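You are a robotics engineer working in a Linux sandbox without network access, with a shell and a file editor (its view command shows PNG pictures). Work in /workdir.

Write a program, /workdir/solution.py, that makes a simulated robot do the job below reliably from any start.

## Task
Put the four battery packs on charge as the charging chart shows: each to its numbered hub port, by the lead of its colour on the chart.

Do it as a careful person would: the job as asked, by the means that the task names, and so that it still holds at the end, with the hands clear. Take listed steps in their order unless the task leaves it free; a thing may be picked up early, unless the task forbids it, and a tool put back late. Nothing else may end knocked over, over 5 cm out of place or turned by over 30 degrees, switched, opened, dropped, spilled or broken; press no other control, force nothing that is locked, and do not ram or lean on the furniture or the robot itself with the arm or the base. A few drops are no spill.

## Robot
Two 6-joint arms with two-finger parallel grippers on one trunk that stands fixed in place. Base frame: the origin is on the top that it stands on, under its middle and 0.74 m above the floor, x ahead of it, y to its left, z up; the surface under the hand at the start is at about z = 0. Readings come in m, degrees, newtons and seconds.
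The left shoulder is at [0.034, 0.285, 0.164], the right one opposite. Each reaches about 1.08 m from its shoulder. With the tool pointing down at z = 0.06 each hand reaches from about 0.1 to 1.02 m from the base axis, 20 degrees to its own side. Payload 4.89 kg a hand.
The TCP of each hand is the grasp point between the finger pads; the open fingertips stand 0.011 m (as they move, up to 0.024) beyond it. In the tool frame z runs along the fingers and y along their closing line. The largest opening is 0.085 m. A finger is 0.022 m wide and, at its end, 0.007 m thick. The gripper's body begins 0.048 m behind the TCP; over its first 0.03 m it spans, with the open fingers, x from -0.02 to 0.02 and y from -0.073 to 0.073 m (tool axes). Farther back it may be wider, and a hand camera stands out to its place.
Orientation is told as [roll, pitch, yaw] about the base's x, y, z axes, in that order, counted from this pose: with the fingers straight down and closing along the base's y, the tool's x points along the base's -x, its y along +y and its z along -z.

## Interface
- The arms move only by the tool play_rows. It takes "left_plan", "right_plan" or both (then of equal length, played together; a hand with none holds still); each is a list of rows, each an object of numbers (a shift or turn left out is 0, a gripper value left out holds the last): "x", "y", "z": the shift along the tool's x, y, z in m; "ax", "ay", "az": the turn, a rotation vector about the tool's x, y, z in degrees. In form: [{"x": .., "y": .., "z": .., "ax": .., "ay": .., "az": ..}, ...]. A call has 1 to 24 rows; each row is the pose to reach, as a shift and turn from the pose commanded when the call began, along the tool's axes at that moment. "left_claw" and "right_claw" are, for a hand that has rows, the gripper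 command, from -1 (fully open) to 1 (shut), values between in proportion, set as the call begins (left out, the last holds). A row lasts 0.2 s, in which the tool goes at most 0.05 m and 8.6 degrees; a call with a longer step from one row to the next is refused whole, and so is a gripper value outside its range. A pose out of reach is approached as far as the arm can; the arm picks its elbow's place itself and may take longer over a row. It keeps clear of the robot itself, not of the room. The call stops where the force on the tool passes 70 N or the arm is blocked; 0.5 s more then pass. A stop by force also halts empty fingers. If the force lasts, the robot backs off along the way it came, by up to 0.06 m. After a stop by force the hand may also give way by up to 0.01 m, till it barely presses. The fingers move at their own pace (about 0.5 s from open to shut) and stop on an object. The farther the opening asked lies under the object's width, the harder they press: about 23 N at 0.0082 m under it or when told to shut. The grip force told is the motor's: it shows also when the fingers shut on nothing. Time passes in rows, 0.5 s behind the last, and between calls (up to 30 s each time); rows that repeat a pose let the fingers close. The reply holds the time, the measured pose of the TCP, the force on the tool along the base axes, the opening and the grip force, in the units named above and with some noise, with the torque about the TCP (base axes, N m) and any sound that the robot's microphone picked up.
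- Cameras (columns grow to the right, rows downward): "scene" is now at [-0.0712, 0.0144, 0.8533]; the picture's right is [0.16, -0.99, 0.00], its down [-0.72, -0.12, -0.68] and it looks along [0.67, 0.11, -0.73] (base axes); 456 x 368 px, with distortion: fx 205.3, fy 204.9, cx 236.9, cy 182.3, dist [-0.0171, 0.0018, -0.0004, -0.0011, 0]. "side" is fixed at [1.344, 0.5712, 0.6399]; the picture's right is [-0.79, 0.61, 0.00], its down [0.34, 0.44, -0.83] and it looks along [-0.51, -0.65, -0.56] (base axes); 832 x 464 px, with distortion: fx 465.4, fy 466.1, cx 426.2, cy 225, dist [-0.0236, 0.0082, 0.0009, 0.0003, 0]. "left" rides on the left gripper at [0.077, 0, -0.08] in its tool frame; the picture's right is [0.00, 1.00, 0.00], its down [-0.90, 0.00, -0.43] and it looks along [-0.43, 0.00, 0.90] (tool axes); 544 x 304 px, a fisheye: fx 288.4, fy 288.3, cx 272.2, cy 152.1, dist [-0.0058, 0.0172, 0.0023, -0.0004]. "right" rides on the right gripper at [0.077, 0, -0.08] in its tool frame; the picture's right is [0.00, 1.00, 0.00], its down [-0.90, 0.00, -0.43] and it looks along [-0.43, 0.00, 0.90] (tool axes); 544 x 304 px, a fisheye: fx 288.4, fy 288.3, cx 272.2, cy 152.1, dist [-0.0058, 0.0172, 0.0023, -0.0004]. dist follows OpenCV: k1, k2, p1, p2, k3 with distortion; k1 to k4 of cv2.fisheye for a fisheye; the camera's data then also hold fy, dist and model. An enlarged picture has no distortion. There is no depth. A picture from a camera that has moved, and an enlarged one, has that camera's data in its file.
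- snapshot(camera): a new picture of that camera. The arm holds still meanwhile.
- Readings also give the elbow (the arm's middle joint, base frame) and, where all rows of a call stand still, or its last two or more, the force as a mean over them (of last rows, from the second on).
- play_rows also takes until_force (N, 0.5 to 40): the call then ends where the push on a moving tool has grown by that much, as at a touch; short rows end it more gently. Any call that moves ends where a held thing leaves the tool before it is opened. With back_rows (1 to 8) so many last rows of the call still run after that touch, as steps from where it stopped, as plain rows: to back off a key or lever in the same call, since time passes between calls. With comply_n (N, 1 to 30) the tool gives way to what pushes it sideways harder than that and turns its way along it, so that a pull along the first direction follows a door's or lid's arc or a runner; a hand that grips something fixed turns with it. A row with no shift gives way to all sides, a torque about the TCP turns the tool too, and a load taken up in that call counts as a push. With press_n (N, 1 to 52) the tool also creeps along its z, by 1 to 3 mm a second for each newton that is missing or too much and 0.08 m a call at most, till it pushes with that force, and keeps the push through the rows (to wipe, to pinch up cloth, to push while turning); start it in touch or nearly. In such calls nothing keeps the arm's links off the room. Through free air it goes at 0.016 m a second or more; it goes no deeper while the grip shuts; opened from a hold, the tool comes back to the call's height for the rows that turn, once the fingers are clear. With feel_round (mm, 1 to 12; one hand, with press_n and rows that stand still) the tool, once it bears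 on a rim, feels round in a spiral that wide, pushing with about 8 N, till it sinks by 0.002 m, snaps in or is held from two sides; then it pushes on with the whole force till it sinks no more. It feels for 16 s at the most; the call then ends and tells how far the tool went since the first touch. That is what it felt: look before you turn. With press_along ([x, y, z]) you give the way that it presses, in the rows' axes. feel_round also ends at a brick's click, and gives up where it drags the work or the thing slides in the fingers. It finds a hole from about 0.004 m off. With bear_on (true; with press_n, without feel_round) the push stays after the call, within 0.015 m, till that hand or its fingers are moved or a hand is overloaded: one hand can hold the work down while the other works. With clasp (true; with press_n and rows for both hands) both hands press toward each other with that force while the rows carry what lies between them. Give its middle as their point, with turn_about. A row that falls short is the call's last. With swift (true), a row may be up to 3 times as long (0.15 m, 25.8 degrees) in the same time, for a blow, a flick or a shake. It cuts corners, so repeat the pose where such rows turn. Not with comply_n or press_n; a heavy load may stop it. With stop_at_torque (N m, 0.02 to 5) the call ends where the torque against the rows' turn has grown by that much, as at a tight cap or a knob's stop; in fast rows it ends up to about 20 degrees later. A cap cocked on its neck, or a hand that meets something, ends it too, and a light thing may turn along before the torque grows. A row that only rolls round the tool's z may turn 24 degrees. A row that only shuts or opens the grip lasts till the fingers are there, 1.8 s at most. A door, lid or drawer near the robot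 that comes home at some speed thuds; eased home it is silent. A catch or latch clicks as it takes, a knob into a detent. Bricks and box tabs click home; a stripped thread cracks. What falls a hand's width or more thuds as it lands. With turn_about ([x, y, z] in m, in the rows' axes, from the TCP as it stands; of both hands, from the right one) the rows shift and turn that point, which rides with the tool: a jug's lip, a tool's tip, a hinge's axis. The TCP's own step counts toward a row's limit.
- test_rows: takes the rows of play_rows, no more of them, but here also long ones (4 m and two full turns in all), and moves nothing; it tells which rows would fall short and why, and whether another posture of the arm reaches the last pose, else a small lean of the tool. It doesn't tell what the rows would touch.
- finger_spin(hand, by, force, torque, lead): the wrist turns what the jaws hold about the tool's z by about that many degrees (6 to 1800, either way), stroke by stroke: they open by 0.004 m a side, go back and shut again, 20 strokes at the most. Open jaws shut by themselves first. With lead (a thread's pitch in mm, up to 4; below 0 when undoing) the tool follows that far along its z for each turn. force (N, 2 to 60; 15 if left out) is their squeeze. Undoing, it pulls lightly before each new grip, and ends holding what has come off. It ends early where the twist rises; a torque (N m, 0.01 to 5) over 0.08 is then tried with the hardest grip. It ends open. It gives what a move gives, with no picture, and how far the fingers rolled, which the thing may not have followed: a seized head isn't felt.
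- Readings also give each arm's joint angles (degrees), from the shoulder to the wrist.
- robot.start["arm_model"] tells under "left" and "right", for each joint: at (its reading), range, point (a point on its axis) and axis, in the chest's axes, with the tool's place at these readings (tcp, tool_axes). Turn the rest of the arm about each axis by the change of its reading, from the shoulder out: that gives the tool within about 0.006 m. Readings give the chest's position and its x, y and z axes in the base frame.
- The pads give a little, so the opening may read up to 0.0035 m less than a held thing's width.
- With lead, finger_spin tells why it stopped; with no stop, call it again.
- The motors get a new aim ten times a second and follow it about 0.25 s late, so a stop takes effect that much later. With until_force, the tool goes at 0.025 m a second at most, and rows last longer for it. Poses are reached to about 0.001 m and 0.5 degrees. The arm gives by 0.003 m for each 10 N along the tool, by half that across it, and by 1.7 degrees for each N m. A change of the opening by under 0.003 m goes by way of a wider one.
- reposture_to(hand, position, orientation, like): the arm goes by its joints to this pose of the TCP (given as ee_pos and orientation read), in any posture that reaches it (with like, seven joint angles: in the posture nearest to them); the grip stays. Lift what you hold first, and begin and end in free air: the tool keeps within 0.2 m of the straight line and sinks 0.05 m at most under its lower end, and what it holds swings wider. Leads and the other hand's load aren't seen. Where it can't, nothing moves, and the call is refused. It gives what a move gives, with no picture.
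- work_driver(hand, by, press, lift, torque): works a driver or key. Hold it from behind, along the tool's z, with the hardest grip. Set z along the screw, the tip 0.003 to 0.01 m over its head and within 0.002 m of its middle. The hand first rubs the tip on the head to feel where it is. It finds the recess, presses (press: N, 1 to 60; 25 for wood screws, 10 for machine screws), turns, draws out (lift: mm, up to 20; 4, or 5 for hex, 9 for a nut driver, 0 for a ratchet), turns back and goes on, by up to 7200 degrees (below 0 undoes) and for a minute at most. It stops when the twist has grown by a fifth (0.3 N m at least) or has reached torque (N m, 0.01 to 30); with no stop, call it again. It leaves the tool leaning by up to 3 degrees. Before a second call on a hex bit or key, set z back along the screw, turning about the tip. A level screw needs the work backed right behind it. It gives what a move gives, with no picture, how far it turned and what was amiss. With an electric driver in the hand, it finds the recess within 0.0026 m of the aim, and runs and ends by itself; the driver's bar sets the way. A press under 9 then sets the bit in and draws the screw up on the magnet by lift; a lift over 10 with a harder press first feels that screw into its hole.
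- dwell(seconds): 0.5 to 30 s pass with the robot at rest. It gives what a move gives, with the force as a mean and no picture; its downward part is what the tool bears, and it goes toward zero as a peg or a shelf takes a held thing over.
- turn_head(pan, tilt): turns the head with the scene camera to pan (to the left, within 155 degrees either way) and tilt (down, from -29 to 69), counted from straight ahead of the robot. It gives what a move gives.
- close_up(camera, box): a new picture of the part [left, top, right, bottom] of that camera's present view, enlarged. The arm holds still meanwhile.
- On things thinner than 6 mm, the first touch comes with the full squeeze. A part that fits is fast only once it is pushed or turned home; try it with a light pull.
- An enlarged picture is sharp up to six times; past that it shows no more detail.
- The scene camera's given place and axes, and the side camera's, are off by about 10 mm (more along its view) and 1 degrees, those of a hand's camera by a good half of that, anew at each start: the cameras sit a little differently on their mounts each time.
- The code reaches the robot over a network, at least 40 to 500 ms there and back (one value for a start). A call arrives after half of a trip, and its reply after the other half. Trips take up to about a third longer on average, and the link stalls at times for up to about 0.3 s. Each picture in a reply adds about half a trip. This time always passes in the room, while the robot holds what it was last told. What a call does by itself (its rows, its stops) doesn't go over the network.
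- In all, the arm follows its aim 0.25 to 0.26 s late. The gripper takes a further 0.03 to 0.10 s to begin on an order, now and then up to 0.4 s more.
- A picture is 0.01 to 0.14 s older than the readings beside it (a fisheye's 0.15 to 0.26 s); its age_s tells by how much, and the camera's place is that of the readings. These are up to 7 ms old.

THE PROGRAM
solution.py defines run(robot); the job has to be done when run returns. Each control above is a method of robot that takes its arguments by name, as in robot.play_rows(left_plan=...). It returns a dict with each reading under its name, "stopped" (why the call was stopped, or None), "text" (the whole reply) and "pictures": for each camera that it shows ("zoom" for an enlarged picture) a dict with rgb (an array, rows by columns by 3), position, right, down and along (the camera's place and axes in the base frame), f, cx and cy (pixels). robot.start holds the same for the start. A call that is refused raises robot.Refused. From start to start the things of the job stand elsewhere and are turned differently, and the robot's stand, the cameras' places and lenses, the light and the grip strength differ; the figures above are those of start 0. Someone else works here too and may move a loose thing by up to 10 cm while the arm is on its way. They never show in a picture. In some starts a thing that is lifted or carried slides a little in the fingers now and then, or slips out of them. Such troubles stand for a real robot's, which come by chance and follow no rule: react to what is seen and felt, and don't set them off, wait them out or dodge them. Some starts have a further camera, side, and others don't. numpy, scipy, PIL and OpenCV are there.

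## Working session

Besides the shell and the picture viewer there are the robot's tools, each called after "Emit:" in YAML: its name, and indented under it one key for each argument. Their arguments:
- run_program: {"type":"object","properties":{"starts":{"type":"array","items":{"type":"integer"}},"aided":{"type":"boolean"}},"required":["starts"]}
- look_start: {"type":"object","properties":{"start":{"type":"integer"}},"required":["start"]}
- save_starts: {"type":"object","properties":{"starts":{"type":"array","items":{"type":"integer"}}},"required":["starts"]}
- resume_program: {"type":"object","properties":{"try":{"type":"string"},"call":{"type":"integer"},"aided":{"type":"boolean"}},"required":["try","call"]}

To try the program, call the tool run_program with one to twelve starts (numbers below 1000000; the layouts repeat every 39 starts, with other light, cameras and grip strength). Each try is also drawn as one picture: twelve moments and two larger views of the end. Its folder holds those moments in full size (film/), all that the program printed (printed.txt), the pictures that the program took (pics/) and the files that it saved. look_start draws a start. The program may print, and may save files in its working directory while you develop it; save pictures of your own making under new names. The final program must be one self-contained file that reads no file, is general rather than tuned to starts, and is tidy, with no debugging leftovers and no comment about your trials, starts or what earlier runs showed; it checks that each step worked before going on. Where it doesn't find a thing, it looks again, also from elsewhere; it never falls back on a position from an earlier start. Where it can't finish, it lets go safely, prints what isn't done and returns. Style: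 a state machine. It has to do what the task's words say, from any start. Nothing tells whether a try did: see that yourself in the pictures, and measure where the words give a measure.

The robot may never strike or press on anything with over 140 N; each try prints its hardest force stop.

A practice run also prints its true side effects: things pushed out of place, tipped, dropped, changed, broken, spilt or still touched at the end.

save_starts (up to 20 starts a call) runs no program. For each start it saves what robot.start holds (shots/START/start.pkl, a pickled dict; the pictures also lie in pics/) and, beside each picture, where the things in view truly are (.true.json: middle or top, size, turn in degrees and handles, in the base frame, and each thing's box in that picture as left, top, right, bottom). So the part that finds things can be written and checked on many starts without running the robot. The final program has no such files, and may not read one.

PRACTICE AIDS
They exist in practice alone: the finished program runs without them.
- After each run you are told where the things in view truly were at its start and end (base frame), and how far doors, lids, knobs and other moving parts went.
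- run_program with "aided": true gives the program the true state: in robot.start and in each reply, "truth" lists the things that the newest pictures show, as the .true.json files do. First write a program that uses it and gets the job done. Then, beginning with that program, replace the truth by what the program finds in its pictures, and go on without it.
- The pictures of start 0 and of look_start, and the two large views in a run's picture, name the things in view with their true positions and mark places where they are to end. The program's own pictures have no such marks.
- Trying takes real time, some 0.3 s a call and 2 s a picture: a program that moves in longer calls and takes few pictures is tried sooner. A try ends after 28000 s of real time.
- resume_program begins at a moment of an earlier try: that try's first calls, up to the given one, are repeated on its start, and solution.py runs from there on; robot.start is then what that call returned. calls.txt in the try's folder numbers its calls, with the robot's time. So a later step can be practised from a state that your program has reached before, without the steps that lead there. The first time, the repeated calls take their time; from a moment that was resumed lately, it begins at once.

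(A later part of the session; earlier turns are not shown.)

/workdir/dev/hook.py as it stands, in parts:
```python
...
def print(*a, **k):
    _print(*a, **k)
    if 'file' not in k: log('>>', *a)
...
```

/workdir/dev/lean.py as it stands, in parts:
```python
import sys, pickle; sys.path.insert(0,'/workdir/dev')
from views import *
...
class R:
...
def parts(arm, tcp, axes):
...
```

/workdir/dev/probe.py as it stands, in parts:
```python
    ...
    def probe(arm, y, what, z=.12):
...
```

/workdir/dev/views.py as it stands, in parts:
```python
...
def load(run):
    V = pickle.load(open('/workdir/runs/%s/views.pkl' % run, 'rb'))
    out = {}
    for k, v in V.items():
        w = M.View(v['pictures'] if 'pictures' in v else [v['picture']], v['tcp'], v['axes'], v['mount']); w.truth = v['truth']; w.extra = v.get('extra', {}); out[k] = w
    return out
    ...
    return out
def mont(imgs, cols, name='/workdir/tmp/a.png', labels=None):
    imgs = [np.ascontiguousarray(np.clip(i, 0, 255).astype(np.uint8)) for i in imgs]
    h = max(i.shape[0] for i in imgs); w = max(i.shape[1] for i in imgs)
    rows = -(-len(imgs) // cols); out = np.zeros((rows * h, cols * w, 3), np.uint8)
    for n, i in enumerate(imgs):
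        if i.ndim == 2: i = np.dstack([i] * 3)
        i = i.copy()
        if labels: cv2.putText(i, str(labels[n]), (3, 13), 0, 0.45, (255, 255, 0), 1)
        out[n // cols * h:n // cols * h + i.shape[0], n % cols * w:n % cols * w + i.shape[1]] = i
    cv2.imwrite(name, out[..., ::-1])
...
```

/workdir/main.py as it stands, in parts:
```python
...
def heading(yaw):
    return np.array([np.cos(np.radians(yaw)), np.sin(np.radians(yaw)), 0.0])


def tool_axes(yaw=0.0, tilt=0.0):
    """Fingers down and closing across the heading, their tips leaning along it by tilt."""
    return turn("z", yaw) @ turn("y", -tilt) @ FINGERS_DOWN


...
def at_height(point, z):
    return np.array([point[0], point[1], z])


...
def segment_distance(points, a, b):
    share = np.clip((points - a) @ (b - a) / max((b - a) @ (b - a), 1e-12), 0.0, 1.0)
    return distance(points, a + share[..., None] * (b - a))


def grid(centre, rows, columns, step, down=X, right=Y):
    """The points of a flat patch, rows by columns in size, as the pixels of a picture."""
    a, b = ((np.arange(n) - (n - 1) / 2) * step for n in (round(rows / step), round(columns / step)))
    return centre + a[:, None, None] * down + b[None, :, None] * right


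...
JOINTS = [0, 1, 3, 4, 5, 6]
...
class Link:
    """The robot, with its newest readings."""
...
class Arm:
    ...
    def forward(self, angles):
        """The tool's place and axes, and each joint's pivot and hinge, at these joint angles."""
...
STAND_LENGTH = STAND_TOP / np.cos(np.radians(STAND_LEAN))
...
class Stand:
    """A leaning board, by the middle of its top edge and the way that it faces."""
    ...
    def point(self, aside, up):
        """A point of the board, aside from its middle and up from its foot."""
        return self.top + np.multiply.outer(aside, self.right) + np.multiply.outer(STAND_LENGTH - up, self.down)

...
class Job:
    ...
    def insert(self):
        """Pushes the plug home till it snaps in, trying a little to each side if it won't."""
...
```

Emit:
run_program:
  starts: [0,4,37]
  aided: true

```text
start 0: the program ran to its end; ended at 544 s after 491 calls; force stops 0; side effects: sb leaflet was pushed out of place; picture: runs/018_start0/film.png
truly, at the start (base frame, m): green lead middle [0.982, -0.126, 0.002]; large green plug middle [0.853, -0.075, 0.005], turned 95.0 degrees; small green plug middle [0.864, -0.199, 0.004], turned 95.0 degrees; red lead middle [0.914, -0.327, 0.002]; large red plug middle [0.777, -0.31, 0.005], turned 110.0 degrees; small red plug middle [0.82, -0.427, 0.004], turned 110.0 degrees; yellow lead middle [0.978, 0.205, 0.002]; large yellow plug middle [0.843, 0.233, 0.005], turned 52.0 degrees; small yellow plug middle [0.92, 0.33, 0.004], turned 52.0 degrees; blue lead middle [0.92, 0.066, 0.002]; large blue plug middle [0.801, -0.003, 0.005], turned 93.0 degrees; small blue plug middle [0.794, 0.12, 0.004], turned 93.0 degrees; battery pack middle [0.66, 0.15, 0.028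], turned 90.0 degrees; charging chart middle [0.471, -0.021, 0.133], turned 92.0 degrees; battery pack middle [0.66, 0.26, 0.028], turned 90.0 degrees; battery pack middle [0.66, -0.25, 0.028], turned 90.0 degrees
truly, at the end (base frame, m): green lead middle [0.982, -0.126, 0.002]; large green plug middle [0.853, -0.075, 0.005], turned 95.0 degrees; small green plug middle [0.864, -0.199, 0.004], turned 95.0 degrees; red lead middle [0.914, -0.327, 0.002]; large red plug middle [0.777, -0.31, 0.005], turned 110.0 degrees; small red plug middle [0.82, -0.427, 0.004], turned 110.0 degrees; yellow lead middle [0.978, 0.205, 0.002]; large yellow plug middle [0.843, 0.233, 0.005], turned 52.0 degrees; small yellow plug middle [0.92, 0.33, 0.004], turned 52.0 degrees; blue lead middle [0.92, 0.066, 0.002]; large blue plug middle [0.801, -0.003, 0.005], turned 93.0 degrees; small blue plug middle [0.794, 0.12, 0.004], turned 93.0 degrees; battery pack middle [0.66, 0.26, 0.028], turned 90.0 degrees; battery pack middle [0.66, -0.25, 0.028], turned 90.0 degrees; battery pack middle [0.66, -0.36, 0.028], turned 90.0 degrees; battery pack middle [0.66, 0.15, 0.028], turned 90.0 degrees
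truly, parts that move: brown snack box left side turns from 90 (shut) to 0 (open) degrees: 0 at the start, 0 to 0 on the way, 0 at the end; brown snack box left back ear turns from 90 (shut) to 0 (open) degrees: 0 at the start, 0 to 0 on the way, 0 at the end
37 0.96 [-5.3 69.1  0.  14.7 83.8 90.  -5.3] None
left leaflet 0.29 0.955 [-0.2 71.1  0.  10.1 81.1 90.1 -0.2] None
left leaflet 0.21 0.925 [ 5.1 66.1  0.  19.5 85.8 90.   5.1] ['the left upper arm leant on something, up to 45 N']
left leaflet 0.13 0.9 [10.5 65.   0.  21.8 87.4 90.2 10. ] ['the left upper arm leant on something, up to 44 N']
right chart -0.403 0.954 [-7.4 68.6  0.  15.1 83.6 90.4 -7.6] ['the right upper arm leant on something, up to 7 N']
right chart -0.363 0.947 [-5.1 65.6  0.  20.8 86.1 89.9 -5.2] ['the right upper arm leant on something, up to 7 N']
right chart -0.333 0.942 [-3.1 64.3  0.  23.6 88.2 89.7 -2.8] ['the right upper arm leant on something, up to 10 N']
right chart -0.303 0.935 [-1.1 63.3  0.  25.7 89.4 90.2 -0.8] ['the right upper arm leant on something, up to 5 N']
right chart -0.273 0.93 [ 0.9 63.6  0.  24.7 88.5 89.9  0.8] ['the right upper arm leant on something, up to 24 N']
right chart -0.243 0.925 [ 2.8 63.9  0.  24.  88.1 89.9  2.7] ['the right upper arm leant on something, up to 34 N']
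right chart -0.213 0.918 [ 4.8 63.3  0.  25.6 89.2 89.9  4.7] ['the right upper arm leant on something, up to 8 N']
right chart -0.173 0.908 [ 7.5 63.9  0.  24.1 88.1 90.1  7.8] ['the right upper arm leant on something, up to 20 N']
right chart -0.123 0.895 [10.9 64.6  0.  22.7 87.4 90.  10.7] ['the right upper arm leant on something, up to 23 N']
right chart -0.063 0.872 [15.  65.5  0.  20.8 86.1 89.9 15.3] ['the right upper arm leant on something, up to 16 N']
left chart 0.352 0.958 [-4.4 69.7  0.  13.4 83.1 90.  -4.4] None
left chart 0.312 0.956 [-1.7 70.9  0.  10.6 81.4 90.  -1.6] None
left chart 0.282 0.952 [ 0.3 71.4  0.   9.7 81.  90.   0.3] None
left chart 0.252 0.937 [ 2.2 67.6  0.  16.8 84.4 90.   2.3] ['the left upper arm leant on something, up to 11 N']
left chart 0.222 0.927 [ 4.2 65.6  0.  21.  86.8 89.7  4.4] ['the left upper arm leant on something, up to 7 N']
left chart 0.192 0.92 [ 6.1 65.4  0.  21.3 87.1 89.9  6. ] ['the left upper arm leant on something, up to 30 N']
left chart 0.162 0.907 [ 8.2 64.1  0.  24.  88.1 89.8  8.6] ['the left upper arm leant on something, up to 11 N']
left chart 0.122 0.892 [11.  64.   0.  23.9 88.  89.8 10.9] ['the left upper arm leant on something, up to 15 N']
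left chart 0.072 0.874 [14.5 64.7  0.  22.5 87.4 90.  14.3] ['the left upper arm leant on something, up to 18 N']
left chart 0.012 0.849 [18.7 65.5  0.  20.9 86.5 90.  19. ] ['the left upper arm leant on something, up to 20 N']

start 4: the program ran to its end; ended at 571 s after 543 calls; force stops 0; side effects: sb leaflet was pushed out of place; picture: runs/018_start4/film.png
truly, at the start (base frame, m): green lead middle [0.941, -0.096, 0.002]; large green plug middle [0.813, -0.096, 0.005], turned 127.0 degrees; small green plug middle [0.855, -0.214, 0.004], turned 117.0 degrees; red lead middle [0.96, -0.363, 0.002]; large red plug middle [0.865, -0.263, 0.005], turned 70.0 degrees; small red plug middle [0.823, -0.379, 0.004], turned 70.0 degrees; yellow lead middle [0.899, 0.345, 0.002]; large yellow plug middle [0.798, 0.251, 0.005], turned 106.0 degrees; small yellow plug middle [0.763, 0.37, 0.004], turned 106.0 degrees; blue lead middle [0.975, 0.041, 0.003]; large blue plug middle [0.905, -0.095, 0.005], turned 132.0 degrees; small blue plug middle [0.839, 0.045, 0.004], turned 117.0 degrees; battery pack middle [0.66, 0.26, 0.028], turned 90.0 degrees; battery pack middle [0.66, 0.15, 0.028], turned 90.0 degrees; charging chart middle [0.47, -0.086, 0.133], turned 91.0 degrees; battery pack middle [0.66, -0.25, 0.028], turned 90.0 degrees
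truly, at the end (base frame, m): green lead middle [0.941, -0.096, 0.002]; large green plug middle [0.813, -0.096, 0.005], turned 127.0 degrees; small green plug middle [0.855, -0.214, 0.004], turned 117.0 degrees; red lead middle [0.96, -0.363, 0.002]; large red plug middle [0.865, -0.263, 0.005], turned 70.0 degrees; small red plug middle [0.823, -0.379, 0.004], turned 70.0 degrees; yellow lead middle [0.899, 0.345, 0.002]; large yellow plug middle [0.798, 0.251, 0.005], turned 106.0 degrees; small yellow plug middle [0.763, 0.37, 0.004], turned 106.0 degrees; blue lead middle [0.975, 0.041, 0.003]; large blue plug middle [0.905, -0.095, 0.005], turned 132.0 degrees; small blue plug middle [0.839, 0.045, 0.004], turned 117.0 degrees; charging chart middle [0.469, -0.102, 0.133], turned 89.0 degrees; battery pack middle [0.66, 0.26, 0.028], turned 90.0 degrees; battery pack middle [0.66, -0.25, 0.028], turned 90.0 degrees; battery pack middle [0.66, -0.36, 0.028], turned 90.0 degrees
truly, parts that move: brown snack box left side turns from 90 (shut) to 0 (open) degrees: 0 at the start, 0 to 0 on the way, 0 at the end
] None
right leaflet -0.31 0.905 [-1.6 55.8  0.  40.3 96.1 90.2 -1.9] ['the right upper arm leant on something, up to 4 N']
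right leaflet -0.23 0.92 [ 3.7 62.7  0.  26.7 89.6 89.8  3.3] ['the right upper arm leant on something, up to 11 N']
left leaflet 0.37 0.96 [-5.3 69.7  0.  12.8 82.5 90.  -5.4] None
left leaflet 0.29 0.955 [-0.2 70.2  0.  11.7 81.9 90.1 -0.2] None
left leaflet 0.21 0.94 [ 4.9 71.1  0.  10.  81.1 90.1  5. ] None
left leaflet 0.13 0.915 [10.2 70.1  0.  12.1 82.1 90.2 10.3] None
right chart -0.47 0.949 [-12.   66.    0.   20.1  86.4  89.9 -11.9] ['the right upper arm leant on something, up to 17 N']
right chart -0.43 0.943 [-9.5 63.7  0.  24.7 88.3 89.8 -9.4] ['the right upper arm leant on something, up to 6 N']
right chart -0.4 0.943 [-7.4 63.5  0.  25.1 88.6 89.8 -7.1] ['the right upper arm leant on something, up to 14 N']
right chart -0.37 0.94 [-5.5 63.   0.  26.3 89.3 90.1 -5.4] ['the right upper arm leant on something, up to 10 N']
right chart -0.34 0.938 [-3.5 63.1  0.  25.9 89.2 90.1 -3.3] ['the right upper arm leant on something, up to 17 N']
right chart -0.31 0.935 [-1.7 63.1  0.  26.  89.1 89.8 -1.4] ['the right upper arm leant on something, up to 20 N']
right chart -0.28 0.929 [ 0.5 63.   0.  26.2 89.2 90.3  0.5] ['the right upper arm leant on something, up to 20 N']
right chart -0.24 0.921 [ 3.  62.7  0.  26.9 89.6 89.8  3. ] ['the right upper arm leant on something, up to 12 N']
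right chart -0.19 0.911 [ 6.4 63.1  0.  25.7 88.9 90.   6.4] ['the right upper arm leant on something, up to 18 N']
right chart -0.13 0.893 [10.4 63.4  0.  25.5 88.7 89.7 10.4] ['the right upper arm leant on something, up to 9 N']
left chart 0.29 0.953 [-0.3 69.6  0.  13.1 82.9 90.1 -0.4] None
left chart 0.25 0.946 [ 2.2 69.3  0.  13.8 83.4 89.6  2.1] None
left chart 0.22 0.938 [ 4.3 71.1  0.   9.9 80.8 90.1  4.2] None
left chart 0.19 0.931 [ 6.3 70.2  0.  11.8 82.  90.1  6.3] None
left chart 0.16 0.923 [ 8.2 71.5  0.   9.3 80.8 90.1  8.2] None
left chart 0.13 0.913 [10.2 69.6  0.  13.  82.8 90.2 10.1] None
left chart 0.1 0.9 [12.2 70.   0.  12.4 82.5 89.7 12.1] ['the left upper arm leant on something, up to 10 N']
left chart 0.06 0.881 [15.1 69.3  0.  13.8 83.  89.7 15. ] ['the left upper arm leant on something, up to 13 N']
left chart 0.01 0.849 [18.8 66.4  0.  19.2 85.6 90.1 18.8] ['the left upper arm leant on something, up to 21 N']
left chart -0.05 0.806 [23.5 63.3  0.  25.4 88.8 90.1 23.5] ['the left upper arm leant on something, up to 15 N']

start 37: the program ran to its end; ended at 597 s after 523 calls; force stops 0; side effects: sb leaflet was pushed out of place; picture: runs/018_start37/film.png
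truly, at the start (base frame, m): green lead middle [0.929, -0.048, 0.002]; large green plug middle [0.801, -0.003, 0.005], turned 96.0 degrees; small green plug middle [0.812, -0.119, 0.004], turned 96.0 degrees; red lead middle [0.983, -0.231, 0.002]; large red plug middle [0.866, -0.157, 0.005], turned 84.0 degrees; small red plug middle [0.854, -0.28, 0.004], turned 84.0 degrees; yellow lead middle [0.937, 0.369, 0.002]; large yellow plug middle [0.815, 0.305, 0.005], turned 91.0 degrees; small yellow plug middle [0.813, 0.429, 0.004], turned 91.0 degrees; blue lead middle [0.962, 0.093, 0.002]; large blue plug middle [0.832, 0.125, 0.005], turned 55.0 degrees; small blue plug middle [0.874, 0.168, 0.004], turned 74.0 degrees; charging chart middle [0.469, 0.088, 0.133], turned 90.0 degrees; battery pack middle [0.66, -0.15, 0.028], turned 90.0 degrees; battery pack middle [0.66, -0.26, 0.028], turned 90.0 degrees; battery pack middle [0.66, 0.25, 0.028], turned 90.0 degrees
truly, at the end (base frame, m): green lead middle [0.929, -0.048, 0.002]; large green plug middle [0.801, -0.003, 0.005], turned 96.0 degrees; small green plug middle [0.812, -0.119, 0.004], turned 96.0 degrees; red lead middle [0.983, -0.231, 0.002]; large red plug middle [0.866, -0.157, 0.005], turned 84.0 degrees; small red plug middle [0.854, -0.28, 0.004], turned 84.0 degrees; yellow lead middle [0.937, 0.369, 0.002]; large yellow plug middle [0.815, 0.305, 0.005], turned 91.0 degrees; small yellow plug middle [0.813, 0.429, 0.004], turned 91.0 degrees; blue lead middle [0.962, 0.093, 0.002]; large blue plug middle [0.832, 0.125, 0.005], turned 55.0 degrees; small blue plug middle [0.874, 0.168, 0.004], turned 74.0 degrees; charging chart middle [0.469, 0.104, 0.133], turned 93.0 degrees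; battery pack middle [0.66, 0.25, 0.028], turned 90.0 degrees; battery pack middle [0.66, -0.26, 0.028], turned 90.0 degrees; battery pack middle [0.66, 0.36, 0.028], turned 90.0 degrees
truly, parts that move: brown snack box left side turns from 90 (shut) to 0 (open) degrees: 0 at the start, 0 to 0 on the way, 0 at the end
5 [ 4.9 68.4  0.  15.7 84.  90.   5.1] None
right leaflet -0.13 0.915 [10.2 69.2  0.  13.8 83.4 90.  10.5] None
left leaflet 0.47 0.825 [-13.8  41.6   0.   66.4 108.1  89.9 -13.8] None
left leaflet 0.39 0.885 [ -7.1  50.7   0.   49.8 100.5  90.3  -7.1] None
left leaflet 0.31 0.9 [-1.6 54.9  0.  41.6 96.5 90.1 -1.5] ['the left upper arm leant on something, up to 8 N']
left leaflet 0.23 0.92 [ 3.6 62.7  0.  26.7 89.5 89.7  3.6] ['the left upper arm leant on something, up to 12 N']
right chart -0.292 0.953 [-0.3 70.6  0.  11.1 81.7 89.9 -0.4] None
right chart -0.252 0.946 [ 2.2 70.7  0.  10.8 81.6 89.9  2.2] None
right chart -0.222 0.938 [ 4.1 69.5  0.  13.4 82.9 89.9  4.1] None
right chart -0.192 0.933 [ 6.1 70.7  0.  10.8 81.6 89.9  6.1] None
right chart -0.162 0.923 [ 8.1 71.   0.  10.2 80.9 89.9  8.1] None
right chart -0.132 0.914 [10.1 70.4  0.  11.4 82.  89.9 10. ] None
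right chart -0.102 0.899 [12.2 69.8  0.  12.7 82.5 90.  12.2] ['the right upper arm leant on something, up to 6 N']
right chart -0.062 0.882 [14.9 69.1  0.  14.  83.  90.  14.9] ['the right upper arm leant on something, up to 8 N']
right chart -0.012 0.86 [18.4 70.2  0.  12.  82.1 89.9 18.4] ['the right upper arm leant on something, up to 6 N']
right chart 0.048 0.811 [23.1 64.6  0.  23.1 87.4 89.8 23.1] ['the right upper arm leant on something, up to 4 N']
left chart 0.482 0.946 [-12.6  65.1   0.   22.1  87.6  90.3 -12.5] ['the left upper arm leant on something, up to 15 N']
left chart 0.442 0.943 [-10.2  63.8   0.   24.4  88.1  89.8 -10.4] ['the left upper arm leant on something, up to 12 N']
left chart 0.412 0.943 [-8.2 63.5  0.  25.1 88.8 89.8 -8.3] ['the left upper arm leant on something, up to 15 N']
left chart 0.382 0.943 [-6.3 63.5  0.  25.1 88.9 89.8 -6.4] ['the left upper arm leant on something, up to 19 N']
left chart 0.352 0.94 [-4.4 63.1  0.  25.9 89.5 89.8 -4.7] ['the left upper arm leant on something, up to 16 N']
left chart 0.322 0.934 [-2.4 62.7  0.  26.7 89.3 89.8 -2.3] ['the left upper arm leant on something, up to 12 N']
left chart 0.292 0.931 [-0.4 62.7  0.  26.8 89.7 89.8 -0.2] ['the left upper arm leant on something, up to 12 N']
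left chart 0.252 0.926 [ 2.2 63.   0.  26.2 89.4 89.7  1.9] ['the left upper arm leant on something, up to 21 N']
left chart 0.202 0.913 [ 5.5 62.7  0.  26.8 89.7 89.7  5.2] ['the left upper arm leant on something, up to 7 N']
left chart 0.142 0.898 [ 9.6 63.5  0.  25.1 88.7 90.1  9.9] ['the left upper arm leant on something, up to 15 N']
```

```bash
cd /workdir && cat > tmp/t_probe.py <<'E'
import sys; sys.path.insert(0,'/workdir/dev')
from lean import *
import matplotlib; matplotlib.use('Agg'); import matplotlib.pyplot as plt
fig, ax = plt.subplots(2, 2, figsize=(14, 11))
def frame(arm, ang):
    _, _, piv, hin = arm.forward(np.radians(ang)[JOINTS]); sh, el = piv[1:3]
    ue = el + hin[1] * ((sh - el) @ hin[1]); u = (ue - sh) / np.linalg.norm(ue - sh); w = (ue - el) / np.linalg.norm(ue - el)
    n = np.cross(u, w); n *= np.sign(n[2]); return sh, np.array([u, w, n]).T
for s in (0, 4, 37):
    D = pickle.load(open('runs/018_start%d/probe.pkl' % s, 'rb'))
    prev = None
    for r in D:
        arm = Arm(Link(R(s)), r['arm']); t = r['truth']['charging chart' if r['what'] == 'chart' else 'leaflet']; yaw = t['yaw'] - 90
        st = Stand(at_height(np.array(t['centre']) - heading(yaw) * .056, .262), yaw)
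        P = st.point(np.linspace(-.21, .21, 211), np.full(211, STAND_LENGTH))
        for ang, c in ((r['angles'], 'r' if r['text'] else 'g'),):
            if ang is None: continue
            o, A = frame(arm, ang); L = (P - o) @ A
            a = ax[0, int(r['what'] == 'chart')]; a.plot(L[:, 1], L[:, 2], c, lw=.6); e = L[np.argmin(L[:, 1])]; a.plot(e[1], e[2], c + '.')
            i = np.argmin(np.abs(L[:, 1])); 
            print(s, r['arm'], r['what'], t['centre'][:2], t['yaw'], 'end', e, 'mid', L[i], r['text'] and r['text'][0][-6:])
            ax[1, int(r['what'] == 'chart')].plot(L[i, 0], L[i, 2], c + ('.' if abs(L[i,1]) < .06 else 'x'))
for a in ax[0]: a.set_xlim(-.2, .2); a.set_ylim(-.15, .05); a.grid(); a.set_aspect(1)
for a in ax[1]: a.grid()
plt.savefig('tmp/a.png', dpi=80)
E
python tmp/t_probe.py
```

```text
Traceback (most recent call last):
  File "/workdir/tmp/t_probe.py", line 3, in <module>
    import matplotlib; matplotlib.use('Agg'); import matplotlib.pyplot as plt
    ^^^^^^^^^^^^^^^^^
ModuleNotFoundError: No module named 'matplotlib'
```

View /workdir/tmp/a.png

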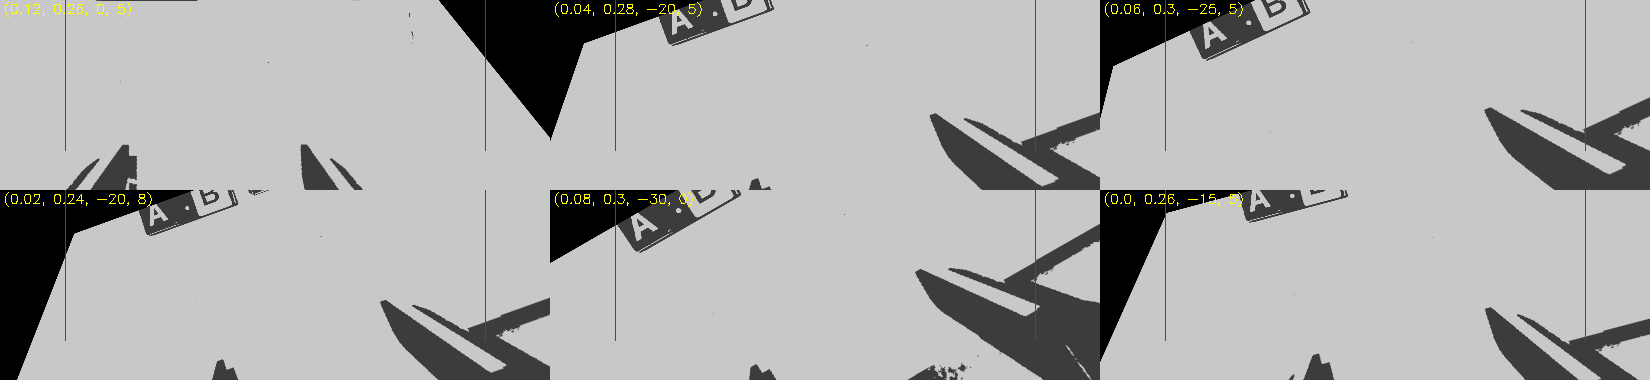

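```bash
cd /workdir && cat > tmp/t_probe.py <<'E'
import sys; sys.path.insert(0,'/workdir/dev')
from lean import *
def frame(arm, ang):
    _, _, piv, hin = arm.forward(np.radians(ang)[JOINTS]); sh, el = piv[1:3]
    ue = el + hin[1] * ((sh - el) @ hin[1]); u = (ue - sh) / np.linalg.norm(ue - sh); w = (ue - el) / np.linalg.norm(ue - el)
    n = np.cross(u, w); n *= np.sign(n[2]); return sh, np.array([u, w, n]).T
recs = []
for s in (0, 4, 37):
    D = pickle.load(open('runs/018_start%d/probe.pkl' % s, 'rb'))
    for r in D:
        arm = Arm(Link(R(s)), r['arm']); t = r['truth']['charging chart' if r['what'] == 'chart' else 'leaflet']; yaw = t['yaw'] - 90
        st = Stand(at_height(np.array(t['centre']) - heading(yaw) * .056, .262), yaw)
        P = st.point(np.linspace(-.21, .21, 211), np.full(211, STAND_LENGTH))
        o, A = frame(arm, r['angles']); L = (P - o) @ A
        e = L[np.argmin(L[:, 1])]; i = np.argmin(np.abs(L[:, 1])); recs.append((s, r, L))
        if __name__ == '__main__': print('%2d %-5s %-7s' % (s, r['arm'], r['what']), t['centre'][:2], t['yaw'], 'end', e, 'mid', L[i], 'rad %.3f' % np.hypot(*L[i, 1:]), r['text'] and r['text'][0][-4:])
E
python tmp/t_probe.py
```

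```text
 0 right leaflet [0.179, -0.05] -90.0 end [ 0.161  0.059 -0.034] mid [ 0.161  0.059 -0.034] rad 0.068 None
 0 right leaflet [0.179, -0.05] -90.0 end [ 0.181  0.043 -0.021] mid [ 0.181  0.043 -0.021] rad 0.048 None
 0 right leaflet [0.179, -0.05] -90.0 end [ 0.196  0.027 -0.015] mid [ 0.196  0.027 -0.015] rad 0.031 11 N
 0 right leaflet [0.179, -0.05] -90.0 end [0.209 0.01  0.004] mid [0.209 0.01  0.004] rad 0.011 11 N
 0 left  leaflet [0.179, -0.05] -90.0 end [0.175 0.137 0.038] mid [0.175 0.137 0.038] rad 0.142 None
 0 left  leaflet [0.179, -0.05] -90.0 end [0.196 0.122 0.036] mid [0.196 0.122 0.036] rad 0.128 None
 0 left  leaflet [0.179, -0.05] -90.0 end [0.22  0.105 0.01 ] mid [0.22  0.105 0.01 ] rad 0.106 45 N
 0 left  leaflet [0.179, -0.05] -90.0 end [ 0.24   0.086 -0.004] mid [ 0.24   0.086 -0.004] rad 0.086 44 N
 0 right chart   [0.471, -0.021] 92.0 end [ 0.348  0.094 -0.031] mid [ 0.348  0.094 -0.031] rad 0.099  7 N
 0 right chart   [0.471, -0.021] 92.0 end [ 0.354  0.081 -0.053] mid [ 0.354  0.081 -0.053] rad 0.097  7 N
 0 right chart   [0.471, -0.021] 92.0 end [ 0.359  0.069 -0.064] mid [ 0.359  0.069 -0.064] rad 0.094 10 N
 0 right chart   [0.471, -0.021] 92.0 end [ 0.364  0.056 -0.074] mid [ 0.364  0.056 -0.074] rad 0.093  5 N
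 0 right chart   [0.471, -0.021] 92.0 end [ 0.371  0.044 -0.075] mid [ 0.371  0.044 -0.075] rad 0.086 24 N
 0 right chart   [0.471, -0.021] 92.0 end [ 0.376  0.031 -0.075] mid [ 0.376  0.031 -0.075] rad 0.082 34 N
 0 right chart   [0.471, -0.021] 92.0 end [ 0.381  0.018 -0.082] mid [ 0.381  0.018 -0.082] rad 0.084  8 N
 0 right chart   [0.471, -0.021] 92.0 end [ 0.388  0.    -0.081] mid [ 0.388  0.    -0.081] rad 0.081 20 N
 0 right chart   [0.471, -0.021] 92.0 end [ 0.395 -0.023 -0.079] mid [ 0.398 -0.001 -0.081] rad 0.081 23 N
 0 right chart   [0.471, -0.026] 92.0 end [ 0.402 -0.056 -0.076] mid [ 0.414  0.001 -0.081] rad 0.081 16 N
 0 left  chart   [0.471, -0.026] 92.0 end [ 0.342  0.126 -0.022] mid [ 0.342  0.126 -0.022] rad 0.128 None
 0 left  chart   [0.471, -0.026] 92.0 end [ 0.354  0.11  -0.019] mid [ 0.354  0.11  -0.019] rad 0.112 None
 0 left  chart   [0.471, -0.026] 92.0 end [ 0.362  0.098 -0.018] mid [ 0.362  0.098 -0.018] rad 0.100 None
 0 left  chart   [0.471, -0.026] 92.0 end [ 0.367  0.086 -0.045] mid [ 0.367  0.086 -0.045] rad 0.098 11 N
 0 left  chart   [0.471, -0.026] 92.0 end [ 0.372  0.074 -0.061] mid [ 0.372  0.074 -0.061] rad 0.096  7 N
 0 left  chart   [0.471, -0.026] 92.0 end [ 0.378  0.062 -0.065] mid [ 0.378  0.062 -0.065] rad 0.090 30 N
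 0 left  chart   [0.471, -0.026] 92.0 end [ 0.383  0.048 -0.077] mid [ 0.383  0.048 -0.077] rad 0.091 11 N
 0 left  chart   [0.471, -0.026] 92.0 end [ 0.391  0.029 -0.081] mid [ 0.391  0.029 -0.081] rad 0.086 15 N
 0 left  chart   [0.47, -0.03] 93.0 end [ 0.397  0.011 -0.079] mid [ 0.397  0.011 -0.079] rad 0.080 18 N
 0 left  chart   [0.47, -0.03] 93.0 end [ 0.407 -0.018 -0.078] mid [ 0.414  0.001 -0.081] rad 0.081 20 N
 4 right leaflet [0.179, -0.05] -90.0 end [ 0.161  0.059 -0.034] mid [ 0.161  0.059 -0.034] rad 0.068 None
 4 right leaflet [0.179, -0.05] -90.0 end [ 0.181  0.043 -0.022] mid [ 0.181  0.043 -0.022] rad 0.048 None
 4 right leaflet [0.179, -0.05] -90.0 end [ 0.196  0.027 -0.015] mid [ 0.196  0.027 -0.015] rad 0.031  4 N
 4 right leaflet [0.179, -0.05] -90.0 end [0.209 0.01  0.002] mid [0.209 0.01  0.002] rad 0.010 11 N
 4 left  leaflet [0.179, -0.05] -90.0 end [0.175 0.137 0.04 ] mid [0.175 0.137 0.04 ] rad 0.143 None
 4 left  leaflet [0.179, -0.05] -90.0 end [0.197 0.123 0.033] mid [0.197 0.123 0.033] rad 0.127 None
 4 left  leaflet [0.179, -0.05] -90.0 end [0.218 0.106 0.029] mid [0.218 0.106 0.029] rad 0.110 None
 4 left  leaflet [0.179, -0.05] -90.0 end [0.239 0.087 0.018] mid [0.239 0.087 0.018] rad 0.089 None
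 4 right chart   [0.463, -0.09] 90.0 end [ 0.327  0.051 -0.038] mid [ 0.327  0.051 -0.038] rad 0.064 17 N
 4 right chart   [0.463, -0.09] 90.0 end [ 0.333  0.037 -0.055] mid [ 0.333  0.037 -0.055] rad 0.067  6 N
 4 right chart   [0.463, -0.09] 90.0 end [ 0.338  0.026 -0.059] mid [ 0.338  0.026 -0.059] rad 0.064 14 N
 4 right chart   [0.463, -0.09] 90.0 end [ 0.342  0.015 -0.064] mid [ 0.342  0.015 -0.064] rad 0.066 10 N
 4 right chart   [0.463, -0.09] 90.0 end [ 0.347  0.003 -0.066] mid [ 0.347  0.003 -0.066] rad 0.066 17 N
 4 right chart   [0.463, -0.09] 90.0 end [ 0.35  -0.008 -0.068] mid [ 0.35   0.    -0.068] rad 0.068 20 N
 4 right chart   [0.463, -0.09] 90.0 end [ 0.355 -0.021 -0.071] mid [ 0.355  0.001 -0.071] rad 0.071 20 N
 4 right chart   [0.463, -0.09] 90.0 end [ 0.358 -0.036 -0.075] mid [ 0.36  -0.001 -0.076] rad 0.076 12 N
 4 right chart   [0.463, -0.09] 90.0 end [ 0.364 -0.058 -0.075] mid [ 0.37   0.    -0.078] rad 0.078 18 N
 4 right chart   [0.463, -0.09] 90.0 end [ 0.368 -0.083 -0.075] mid [ 0.382 -0.    -0.082] rad 0.082  9 N
 4 left  chart   [0.462, -0.09] 89.0 end [ 0.36   0.163 -0.029] mid [ 0.36   0.163 -0.029] rad 0.166 None
 4 left  chart   [0.462, -0.09] 89.0 end [ 0.372  0.148 -0.036] mid [ 0.372  0.148 -0.036] rad 0.152 None
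 4 left  chart   [0.462, -0.09] 89.0 end [ 0.383  0.134 -0.027] mid [ 0.383  0.134 -0.027] rad 0.137 None
 4 left  chart   [0.462, -0.09] 89.0 end [ 0.391  0.121 -0.037] mid [ 0.391  0.121 -0.037] rad 0.126 None
 4 left  chart   [0.462, -0.09] 89.0 end [ 0.4    0.108 -0.03 ] mid [ 0.4    0.108 -0.03 ] rad 0.112 None
 4 left  chart   [0.462, -0.09] 89.0 end [ 0.406  0.095 -0.047] mid [ 0.406  0.095 -0.047] rad 0.105 None
 4 left  chart   [0.466, -0.098] 89.0 end [ 0.419  0.088 -0.048] mid [ 0.419  0.088 -0.048] rad 0.100 10 N
 4 left  chart   [0.469, -0.102] 89.0 end [ 0.433  0.07  -0.059] mid [ 0.433  0.07  -0.059] rad 0.091 13 N
 4 left  chart   [0.469, -0.102] 89.0 end [ 0.441  0.042 -0.085] mid [ 0.441  0.042 -0.085] rad 0.095 21 N
 4 left  chart   [0.469, -0.102] 89.0 end [ 0.447  0.005 -0.115] mid [ 0.447  0.005 -0.115] rad 0.115 15 N
37 right leaflet [0.179, 0.05] -90.0 end [0.175 0.137 0.038] mid [0.175 0.137 0.038] rad 0.142 None
37 right leaflet [0.179, 0.05] -90.0 end [0.196 0.123 0.032] mid [0.196 0.123 0.032] rad 0.127 None
37 right leaflet [0.179, 0.05] -90.0 end [0.219 0.106 0.019] mid [0.219 0.106 0.019] rad 0.108 None
37 right leaflet [0.179, 0.05] -90.0 end [0.239 0.087 0.014] mid [0.239 0.087 0.014] rad 0.088 None
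37 left  leaflet [0.179, 0.05] -90.0 end [ 0.161  0.059 -0.033] mid [ 0.161  0.059 -0.033] rad 0.068 None
37 left  leaflet [0.179, 0.05] -90.0 end [ 0.181  0.042 -0.022] mid [ 0.181  0.042 -0.022] rad 0.048 None
37 left  leaflet [0.179, 0.05] -90.0 end [ 0.196  0.027 -0.018] mid [ 0.196  0.027 -0.018] rad 0.032  8 N
37 left  leaflet [0.179, 0.05] -90.0 end [0.209 0.011 0.002] mid [0.209 0.011 0.002] rad 0.011 12 N
37 right chart   [0.464, 0.09] 91.0 end [ 0.363  0.163 -0.024] mid [ 0.363  0.163 -0.024] rad 0.165 None
37 right chart   [0.464, 0.09] 91.0 end [ 0.375  0.147 -0.027] mid [ 0.375  0.147 -0.027] rad 0.150 None
37 right chart   [0.464, 0.09] 91.0 end [ 0.383  0.135 -0.038] mid [ 0.383  0.135 -0.038] rad 0.141 None
37 right chart   [0.464, 0.09] 91.0 end [ 0.392  0.122 -0.034] mid [ 0.392  0.122 -0.034] rad 0.127 None
37 right chart   [0.464, 0.09] 91.0 end [ 0.401  0.109 -0.034] mid [ 0.401  0.109 -0.034] rad 0.114 None
37 right chart   [0.464, 0.09] 91.0 end [ 0.408  0.095 -0.041] mid [ 0.408  0.095 -0.041] rad 0.103 None
37 right chart   [0.467, 0.096] 90.0 end [ 0.417  0.087 -0.049] mid [ 0.417  0.087 -0.049] rad 0.100  6 N
37 right chart   [0.47, 0.1] 91.0 end [ 0.432  0.069 -0.06 ] mid [ 0.432  0.069 -0.06 ] rad 0.091  8 N
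37 right chart   [0.475, 0.103] 91.0 end [ 0.45   0.044 -0.058] mid [ 0.45   0.044 -0.058] rad 0.072  6 N
37 right chart   [0.475, 0.103] 91.0 end [ 0.454  0.007 -0.107] mid [ 0.454  0.007 -0.107] rad 0.107  4 N
37 left  chart   [0.475, 0.103] 91.0 end [ 0.334  0.045 -0.047] mid [ 0.334  0.045 -0.047] rad 0.065 15 N
37 left  chart   [0.475, 0.103] 91.0 end [ 0.34   0.031 -0.058] mid [ 0.34   0.031 -0.058] rad 0.066 12 N
37 left  chart   [0.475, 0.103] 91.0 end [ 0.345  0.02  -0.062] mid [ 0.345  0.02  -0.062] rad 0.065 15 N
37 left  chart   [0.475, 0.103] 91.0 end [ 0.349  0.008 -0.065] mid [ 0.349  0.008 -0.065] rad 0.065 19 N
37 left  chart   [0.475, 0.103] 91.0 end [ 0.353 -0.003 -0.069] mid [ 0.353  0.001 -0.069] rad 0.069 16 N
37 left  chart   [0.475, 0.103] 91.0 end [ 0.356 -0.015 -0.074] mid [ 0.356  0.001 -0.073] rad 0.073 12 N
37 left  chart   [0.475, 0.103] 91.0 end [ 0.36  -0.028 -0.076] mid [ 0.36   0.    -0.076] rad 0.076 12 N
37 left  chart   [0.475, 0.103] 91.0 end [ 0.365 -0.044 -0.076] mid [ 0.367  0.    -0.077] rad 0.077 21 N
37 left  chart   [0.475, 0.103] 91.0 end [ 0.368 -0.065 -0.08 ] mid [ 0.375 -0.001 -0.083] rad 0.083  7 N
37 left  chart   [0.475, 0.103] 91.0 end [ 0.373 -0.091 -0.077] mid [ 0.389 -0.    -0.084] rad 0.084 15 N
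```

```bash
cd /workdir && cat > tmp/t_probe2.py <<'E'
import sys; sys.path.insert(0,'/workdir/tmp'); sys.path.insert(0,'/workdir/dev')
from t_probe import *
def dists(L): 
    return segment_distance(L, np.array([.40,-.131,0]), np.array([.40,.03,0])).min(), segment_distance(L, np.zeros(3), np.array([.4,0,0])).min(), L[np.argmin(segment_distance(L, np.zeros(3), np.array([.4,0,0])))]
for s, r, L in recs:
    if r['what'] != 'chart': continue
    arm = Arm(Link(R(s)), r['arm']); o, A = frame(arm, r['angles'])
    st = Stand(np.array([.277, -.085 * arm.side, .262]), 180.); P = st.point(np.linspace(-.21, .21, 211), np.full(211, STAND_LENGTH))
    a = dists(L); b = dists((P - o) @ A)
    print(s, r['arm'], 'chart elbow %.3f tube %.3f | leaflet elbow %.3f tube %.3f' % (a[0], a[1], b[0], b[1]), b[2], r['text'] and r['text'][0][-4:])
print()
for s, name, tcp, yaw, tilt, cx, cy, cyaw in [(24,'right',(.9613,-.3074,.0574),-34,10,.465,-.022,88), (9,'right',(.9693,-.2905,.0563),-40,20,.469,-.038,89), (9,'right',(.9714,-.2956,.0414),-40,28,.469,-.038,89), (9,'left',(.925,.211,.115),0,0,.469,-.038,89), (31,'left',(.8549,-.0137,.0281),17,10,.468,-.027,90), (14,'left',(.81,-.1,.2),0,10,.468,-.033,90)]:
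    arm = Arm(Link(R(s)), name); ang = parts(arm, np.array(tcp), tool_axes(yaw, tilt))[0]; o, A = frame(arm, np.insert(ang, 2, 0))
    out = []
    for st in (Stand(at_height(np.array([cx, cy, 0]) - heading(cyaw - 90) * .056, .262), cyaw - 90), Stand(np.array([.277, -.085 * arm.side, .262]), 180.)):
        P = st.point(np.linspace(-.21, .21, 211), np.full(211, STAND_LENGTH)); out.append(dists((P - o) @ A))
    print(s, name, ang, 'chart elbow %.3f tube %.3f | leaflet elbow %.3f tube %.3f' % (*out[0][:2], *out[1][:2]), out[1][2])
E
python tmp/t_probe2.py
```

```text
0 right chart elbow 0.088 tube 0.099 | leaflet elbow 0.252 tube 0.185 [0.201 0.183 0.027]  7 N
0 right chart elbow 0.087 tube 0.097 | leaflet elbow 0.237 tube 0.176 [0.213 0.175 0.011]  7 N
0 right chart elbow 0.085 tube 0.094 | leaflet elbow 0.224 tube 0.168 [0.223 0.168 0.001] 10 N
0 right chart elbow 0.086 tube 0.093 | leaflet elbow 0.213 tube 0.161 [ 0.233  0.161 -0.007]  5 N
0 right chart elbow 0.081 tube 0.086 | leaflet elbow 0.201 tube 0.154 [ 0.242  0.154 -0.011] 24 N
0 right chart elbow 0.079 tube 0.082 | leaflet elbow 0.190 tube 0.147 [ 0.251  0.146 -0.014] 34 N
0 right chart elbow 0.084 tube 0.084 | leaflet elbow 0.179 tube 0.139 [ 0.259  0.138 -0.021]  8 N
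0 right chart elbow 0.082 tube 0.081 | leaflet elbow 0.163 tube 0.128 [ 0.271  0.126 -0.024] 20 N
0 right chart elbow 0.079 tube 0.081 | leaflet elbow 0.143 tube 0.114 [ 0.285  0.111 -0.027] 23 N
0 right chart elbow 0.076 tube 0.081 | leaflet elbow 0.120 tube 0.096 [ 0.301  0.091 -0.029] 16 N
0 left chart elbow 0.114 tube 0.128 | leaflet elbow 0.234 tube 0.174 [0.216 0.173 0.025] None
0 left chart elbow 0.094 tube 0.112 | leaflet elbow 0.218 tube 0.165 [0.229 0.163 0.025] None
0 left chart elbow 0.080 tube 0.100 | leaflet elbow 0.206 tube 0.157 [0.238 0.156 0.023] None
0 left chart elbow 0.079 tube 0.098 | leaflet elbow 0.192 tube 0.148 [0.248 0.148 0.004] 11 N
0 left chart elbow 0.080 tube 0.096 | leaflet elbow 0.181 tube 0.140 [ 0.257  0.14  -0.009]  7 N
0 left chart elbow 0.076 tube 0.090 | leaflet elbow 0.169 tube 0.133 [ 0.266  0.132 -0.014] 30 N
0 left chart elbow 0.081 tube 0.091 | leaflet elbow 0.158 tube 0.125 [ 0.274  0.123 -0.024] 11 N
0 left chart elbow 0.082 tube 0.086 | leaflet elbow 0.143 tube 0.114 [ 0.285  0.11  -0.03 ] 15 N
0 left chart elbow 0.079 tube 0.080 | leaflet elbow 0.124 tube 0.099 [ 0.299  0.093 -0.033] 18 N
0 left chart elbow 0.078 tube 0.080 | leaflet elbow 0.102 tube 0.080 [ 0.314  0.072 -0.035] 20 N
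4 right chart elbow 0.085 tube 0.064 | leaflet elbow 0.279 tube 0.198 [0.178 0.196 0.028] 17 N
4 right chart elbow 0.087 tube 0.067 | leaflet elbow 0.262 tube 0.189 [0.192 0.189 0.015]  6 N
4 right chart elbow 0.086 tube 0.064 | leaflet elbow 0.250 tube 0.183 [0.202 0.182 0.009] 14 N
4 right chart elbow 0.087 tube 0.066 | leaflet elbow 0.238 tube 0.176 [0.212 0.176 0.002] 10 N
4 right chart elbow 0.085 tube 0.066 | leaflet elbow 0.227 tube 0.170 [ 0.221  0.17  -0.002] 17 N
4 right chart elbow 0.084 tube 0.068 | leaflet elbow 0.216 tube 0.163 [ 0.23   0.163 -0.007] 20 N
4 right chart elbow 0.084 tube 0.071 | leaflet elbow 0.203 tube 0.155 [ 0.24   0.155 -0.012] 20 N
4 right chart elbow 0.085 tube 0.076 | leaflet elbow 0.189 tube 0.146 [ 0.251  0.145 -0.019] 12 N
4 right chart elbow 0.083 tube 0.078 | leaflet elbow 0.170 tube 0.133 [ 0.266  0.131 -0.025] 18 N
4 right chart elbow 0.081 tube 0.081 | leaflet elbow 0.147 tube 0.117 [ 0.282  0.113 -0.032]  9 N
4 left chart elbow 0.142 tube 0.166 | leaflet elbow 0.209 tube 0.159 [0.236 0.158 0.017] None
4 left chart elbow 0.126 tube 0.152 | leaflet elbow 0.193 tube 0.149 [0.248 0.149 0.011] None
4 left chart elbow 0.109 tube 0.137 | leaflet elbow 0.181 tube 0.141 [0.257 0.14  0.015] None
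4 left chart elbow 0.099 tube 0.126 | leaflet elbow 0.168 tube 0.132 [0.267 0.132 0.008] None
4 left chart elbow 0.084 tube 0.112 | leaflet elbow 0.157 tube 0.124 [0.275 0.123 0.011] None
4 left chart elbow 0.080 tube 0.106 | leaflet elbow 0.144 tube 0.114 [ 0.283  0.114 -0.001] None
4 left chart elbow 0.078 tube 0.102 | leaflet elbow 0.132 tube 0.105 [ 0.291  0.105 -0.002] 10 N
4 left chart elbow 0.078 tube 0.097 | leaflet elbow 0.115 tube 0.091 [ 0.303  0.09  -0.01 ] 13 N
4 left chart elbow 0.095 tube 0.103 | leaflet elbow 0.100 tube 0.078 [ 0.315  0.071 -0.03 ] 21 N
4 left chart elbow 0.124 tube 0.124 | leaflet elbow 0.093 tube 0.072 [ 0.327  0.046 -0.055] 15 N
37 right chart elbow 0.140 tube 0.165 | leaflet elbow 0.209 tube 0.160 [0.236 0.158 0.021] None
37 right chart elbow 0.123 tube 0.150 | leaflet elbow 0.194 tube 0.149 [0.248 0.148 0.017] None
37 right chart elbow 0.113 tube 0.141 | leaflet elbow 0.181 tube 0.141 [0.257 0.141 0.009] None
37 right chart elbow 0.098 tube 0.127 | leaflet elbow 0.169 tube 0.133 [0.266 0.132 0.011] None
37 right chart elbow 0.086 tube 0.114 | leaflet elbow 0.157 tube 0.124 [0.274 0.124 0.009] None
37 right chart elbow 0.077 tube 0.104 | leaflet elbow 0.144 tube 0.114 [0.283 0.114 0.003] None
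37 right chart elbow 0.077 tube 0.101 | leaflet elbow 0.132 tube 0.105 [ 0.291  0.105 -0.003]  6 N
37 right chart elbow 0.078 tube 0.097 | leaflet elbow 0.116 tube 0.092 [ 0.302  0.091 -0.01 ]  8 N
37 right chart elbow 0.077 tube 0.088 | leaflet elbow 0.096 tube 0.074 [ 0.315  0.073 -0.009]  6 N
37 right chart elbow 0.120 tube 0.120 | leaflet elbow 0.089 tube 0.067 [ 0.327  0.048 -0.047]  4 N
37 left chart elbow 0.082 tube 0.065 | leaflet elbow 0.282 tube 0.199 [0.175 0.197 0.027] 15 N
37 left chart elbow 0.084 tube 0.066 | leaflet elbow 0.267 tube 0.191 [0.188 0.191 0.017] 12 N
37 left chart elbow 0.083 tube 0.065 | leaflet elbow 0.255 tube 0.185 [0.198 0.185 0.011] 15 N
37 left chart elbow 0.082 tube 0.065 | leaflet elbow 0.243 tube 0.179 [0.208 0.179 0.006] 19 N
37 left chart elbow 0.084 tube 0.069 | leaflet elbow 0.232 tube 0.173 [ 0.217  0.173 -0.   ] 16 N
37 left chart elbow 0.086 tube 0.073 | leaflet elbow 0.220 tube 0.166 [ 0.227  0.166 -0.007] 12 N
37 left chart elbow 0.085 tube 0.076 | leaflet elbow 0.209 tube 0.159 [ 0.236  0.158 -0.011] 12 N
37 left chart elbow 0.084 tube 0.077 | leaflet elbow 0.194 tube 0.149 [ 0.248  0.148 -0.016] 21 N
37 left chart elbow 0.086 tube 0.083 | leaflet elbow 0.175 tube 0.137 [ 0.262  0.135 -0.025]  7 N
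37 left chart elbow 0.081 tube 0.084 | leaflet elbow 0.152 tube 0.120 [ 0.279  0.117 -0.03 ] 15 N

24 right [  0.132  63.944  36.233 108.479  95.595  33.729] chart elbow 0.082 tube 0.080 | leaflet elbow 0.205 tube 0.157 [ 0.239  0.156 -0.007]
9 right [  3.28   62.987  41.622 119.459 103.56   41.513] chart elbow 0.084 tube 0.077 | leaflet elbow 0.187 tube 0.145 [ 0.253  0.144 -0.019]
9 right [  4.374  62.603  48.31  131.723 109.167  40.831] chart elbow 0.086 tube 0.080 | leaflet elbow 0.181 tube 0.141 [ 0.257  0.14  -0.023]
9 left [ 4.925 65.973 21.112 87.085 90.001  4.92 ] chart elbow 0.081 tube 0.100 | leaflet elbow 0.176 tube 0.138 [ 0.261  0.137 -0.009]
31 left [ 21.791  65.154  38.069 111.048  96.245  38.364] chart elbow 0.087 tube 0.096 | leaflet elbow 0.091 tube 0.069 [ 0.323  0.055 -0.042]
14 left [27.524 65.178 13.007 87.077 94.605 27.172] chart elbow 0.093 tube 0.117 | leaflet elbow 0.075 tube 0.055 [ 0.34   0.023 -0.049]
```

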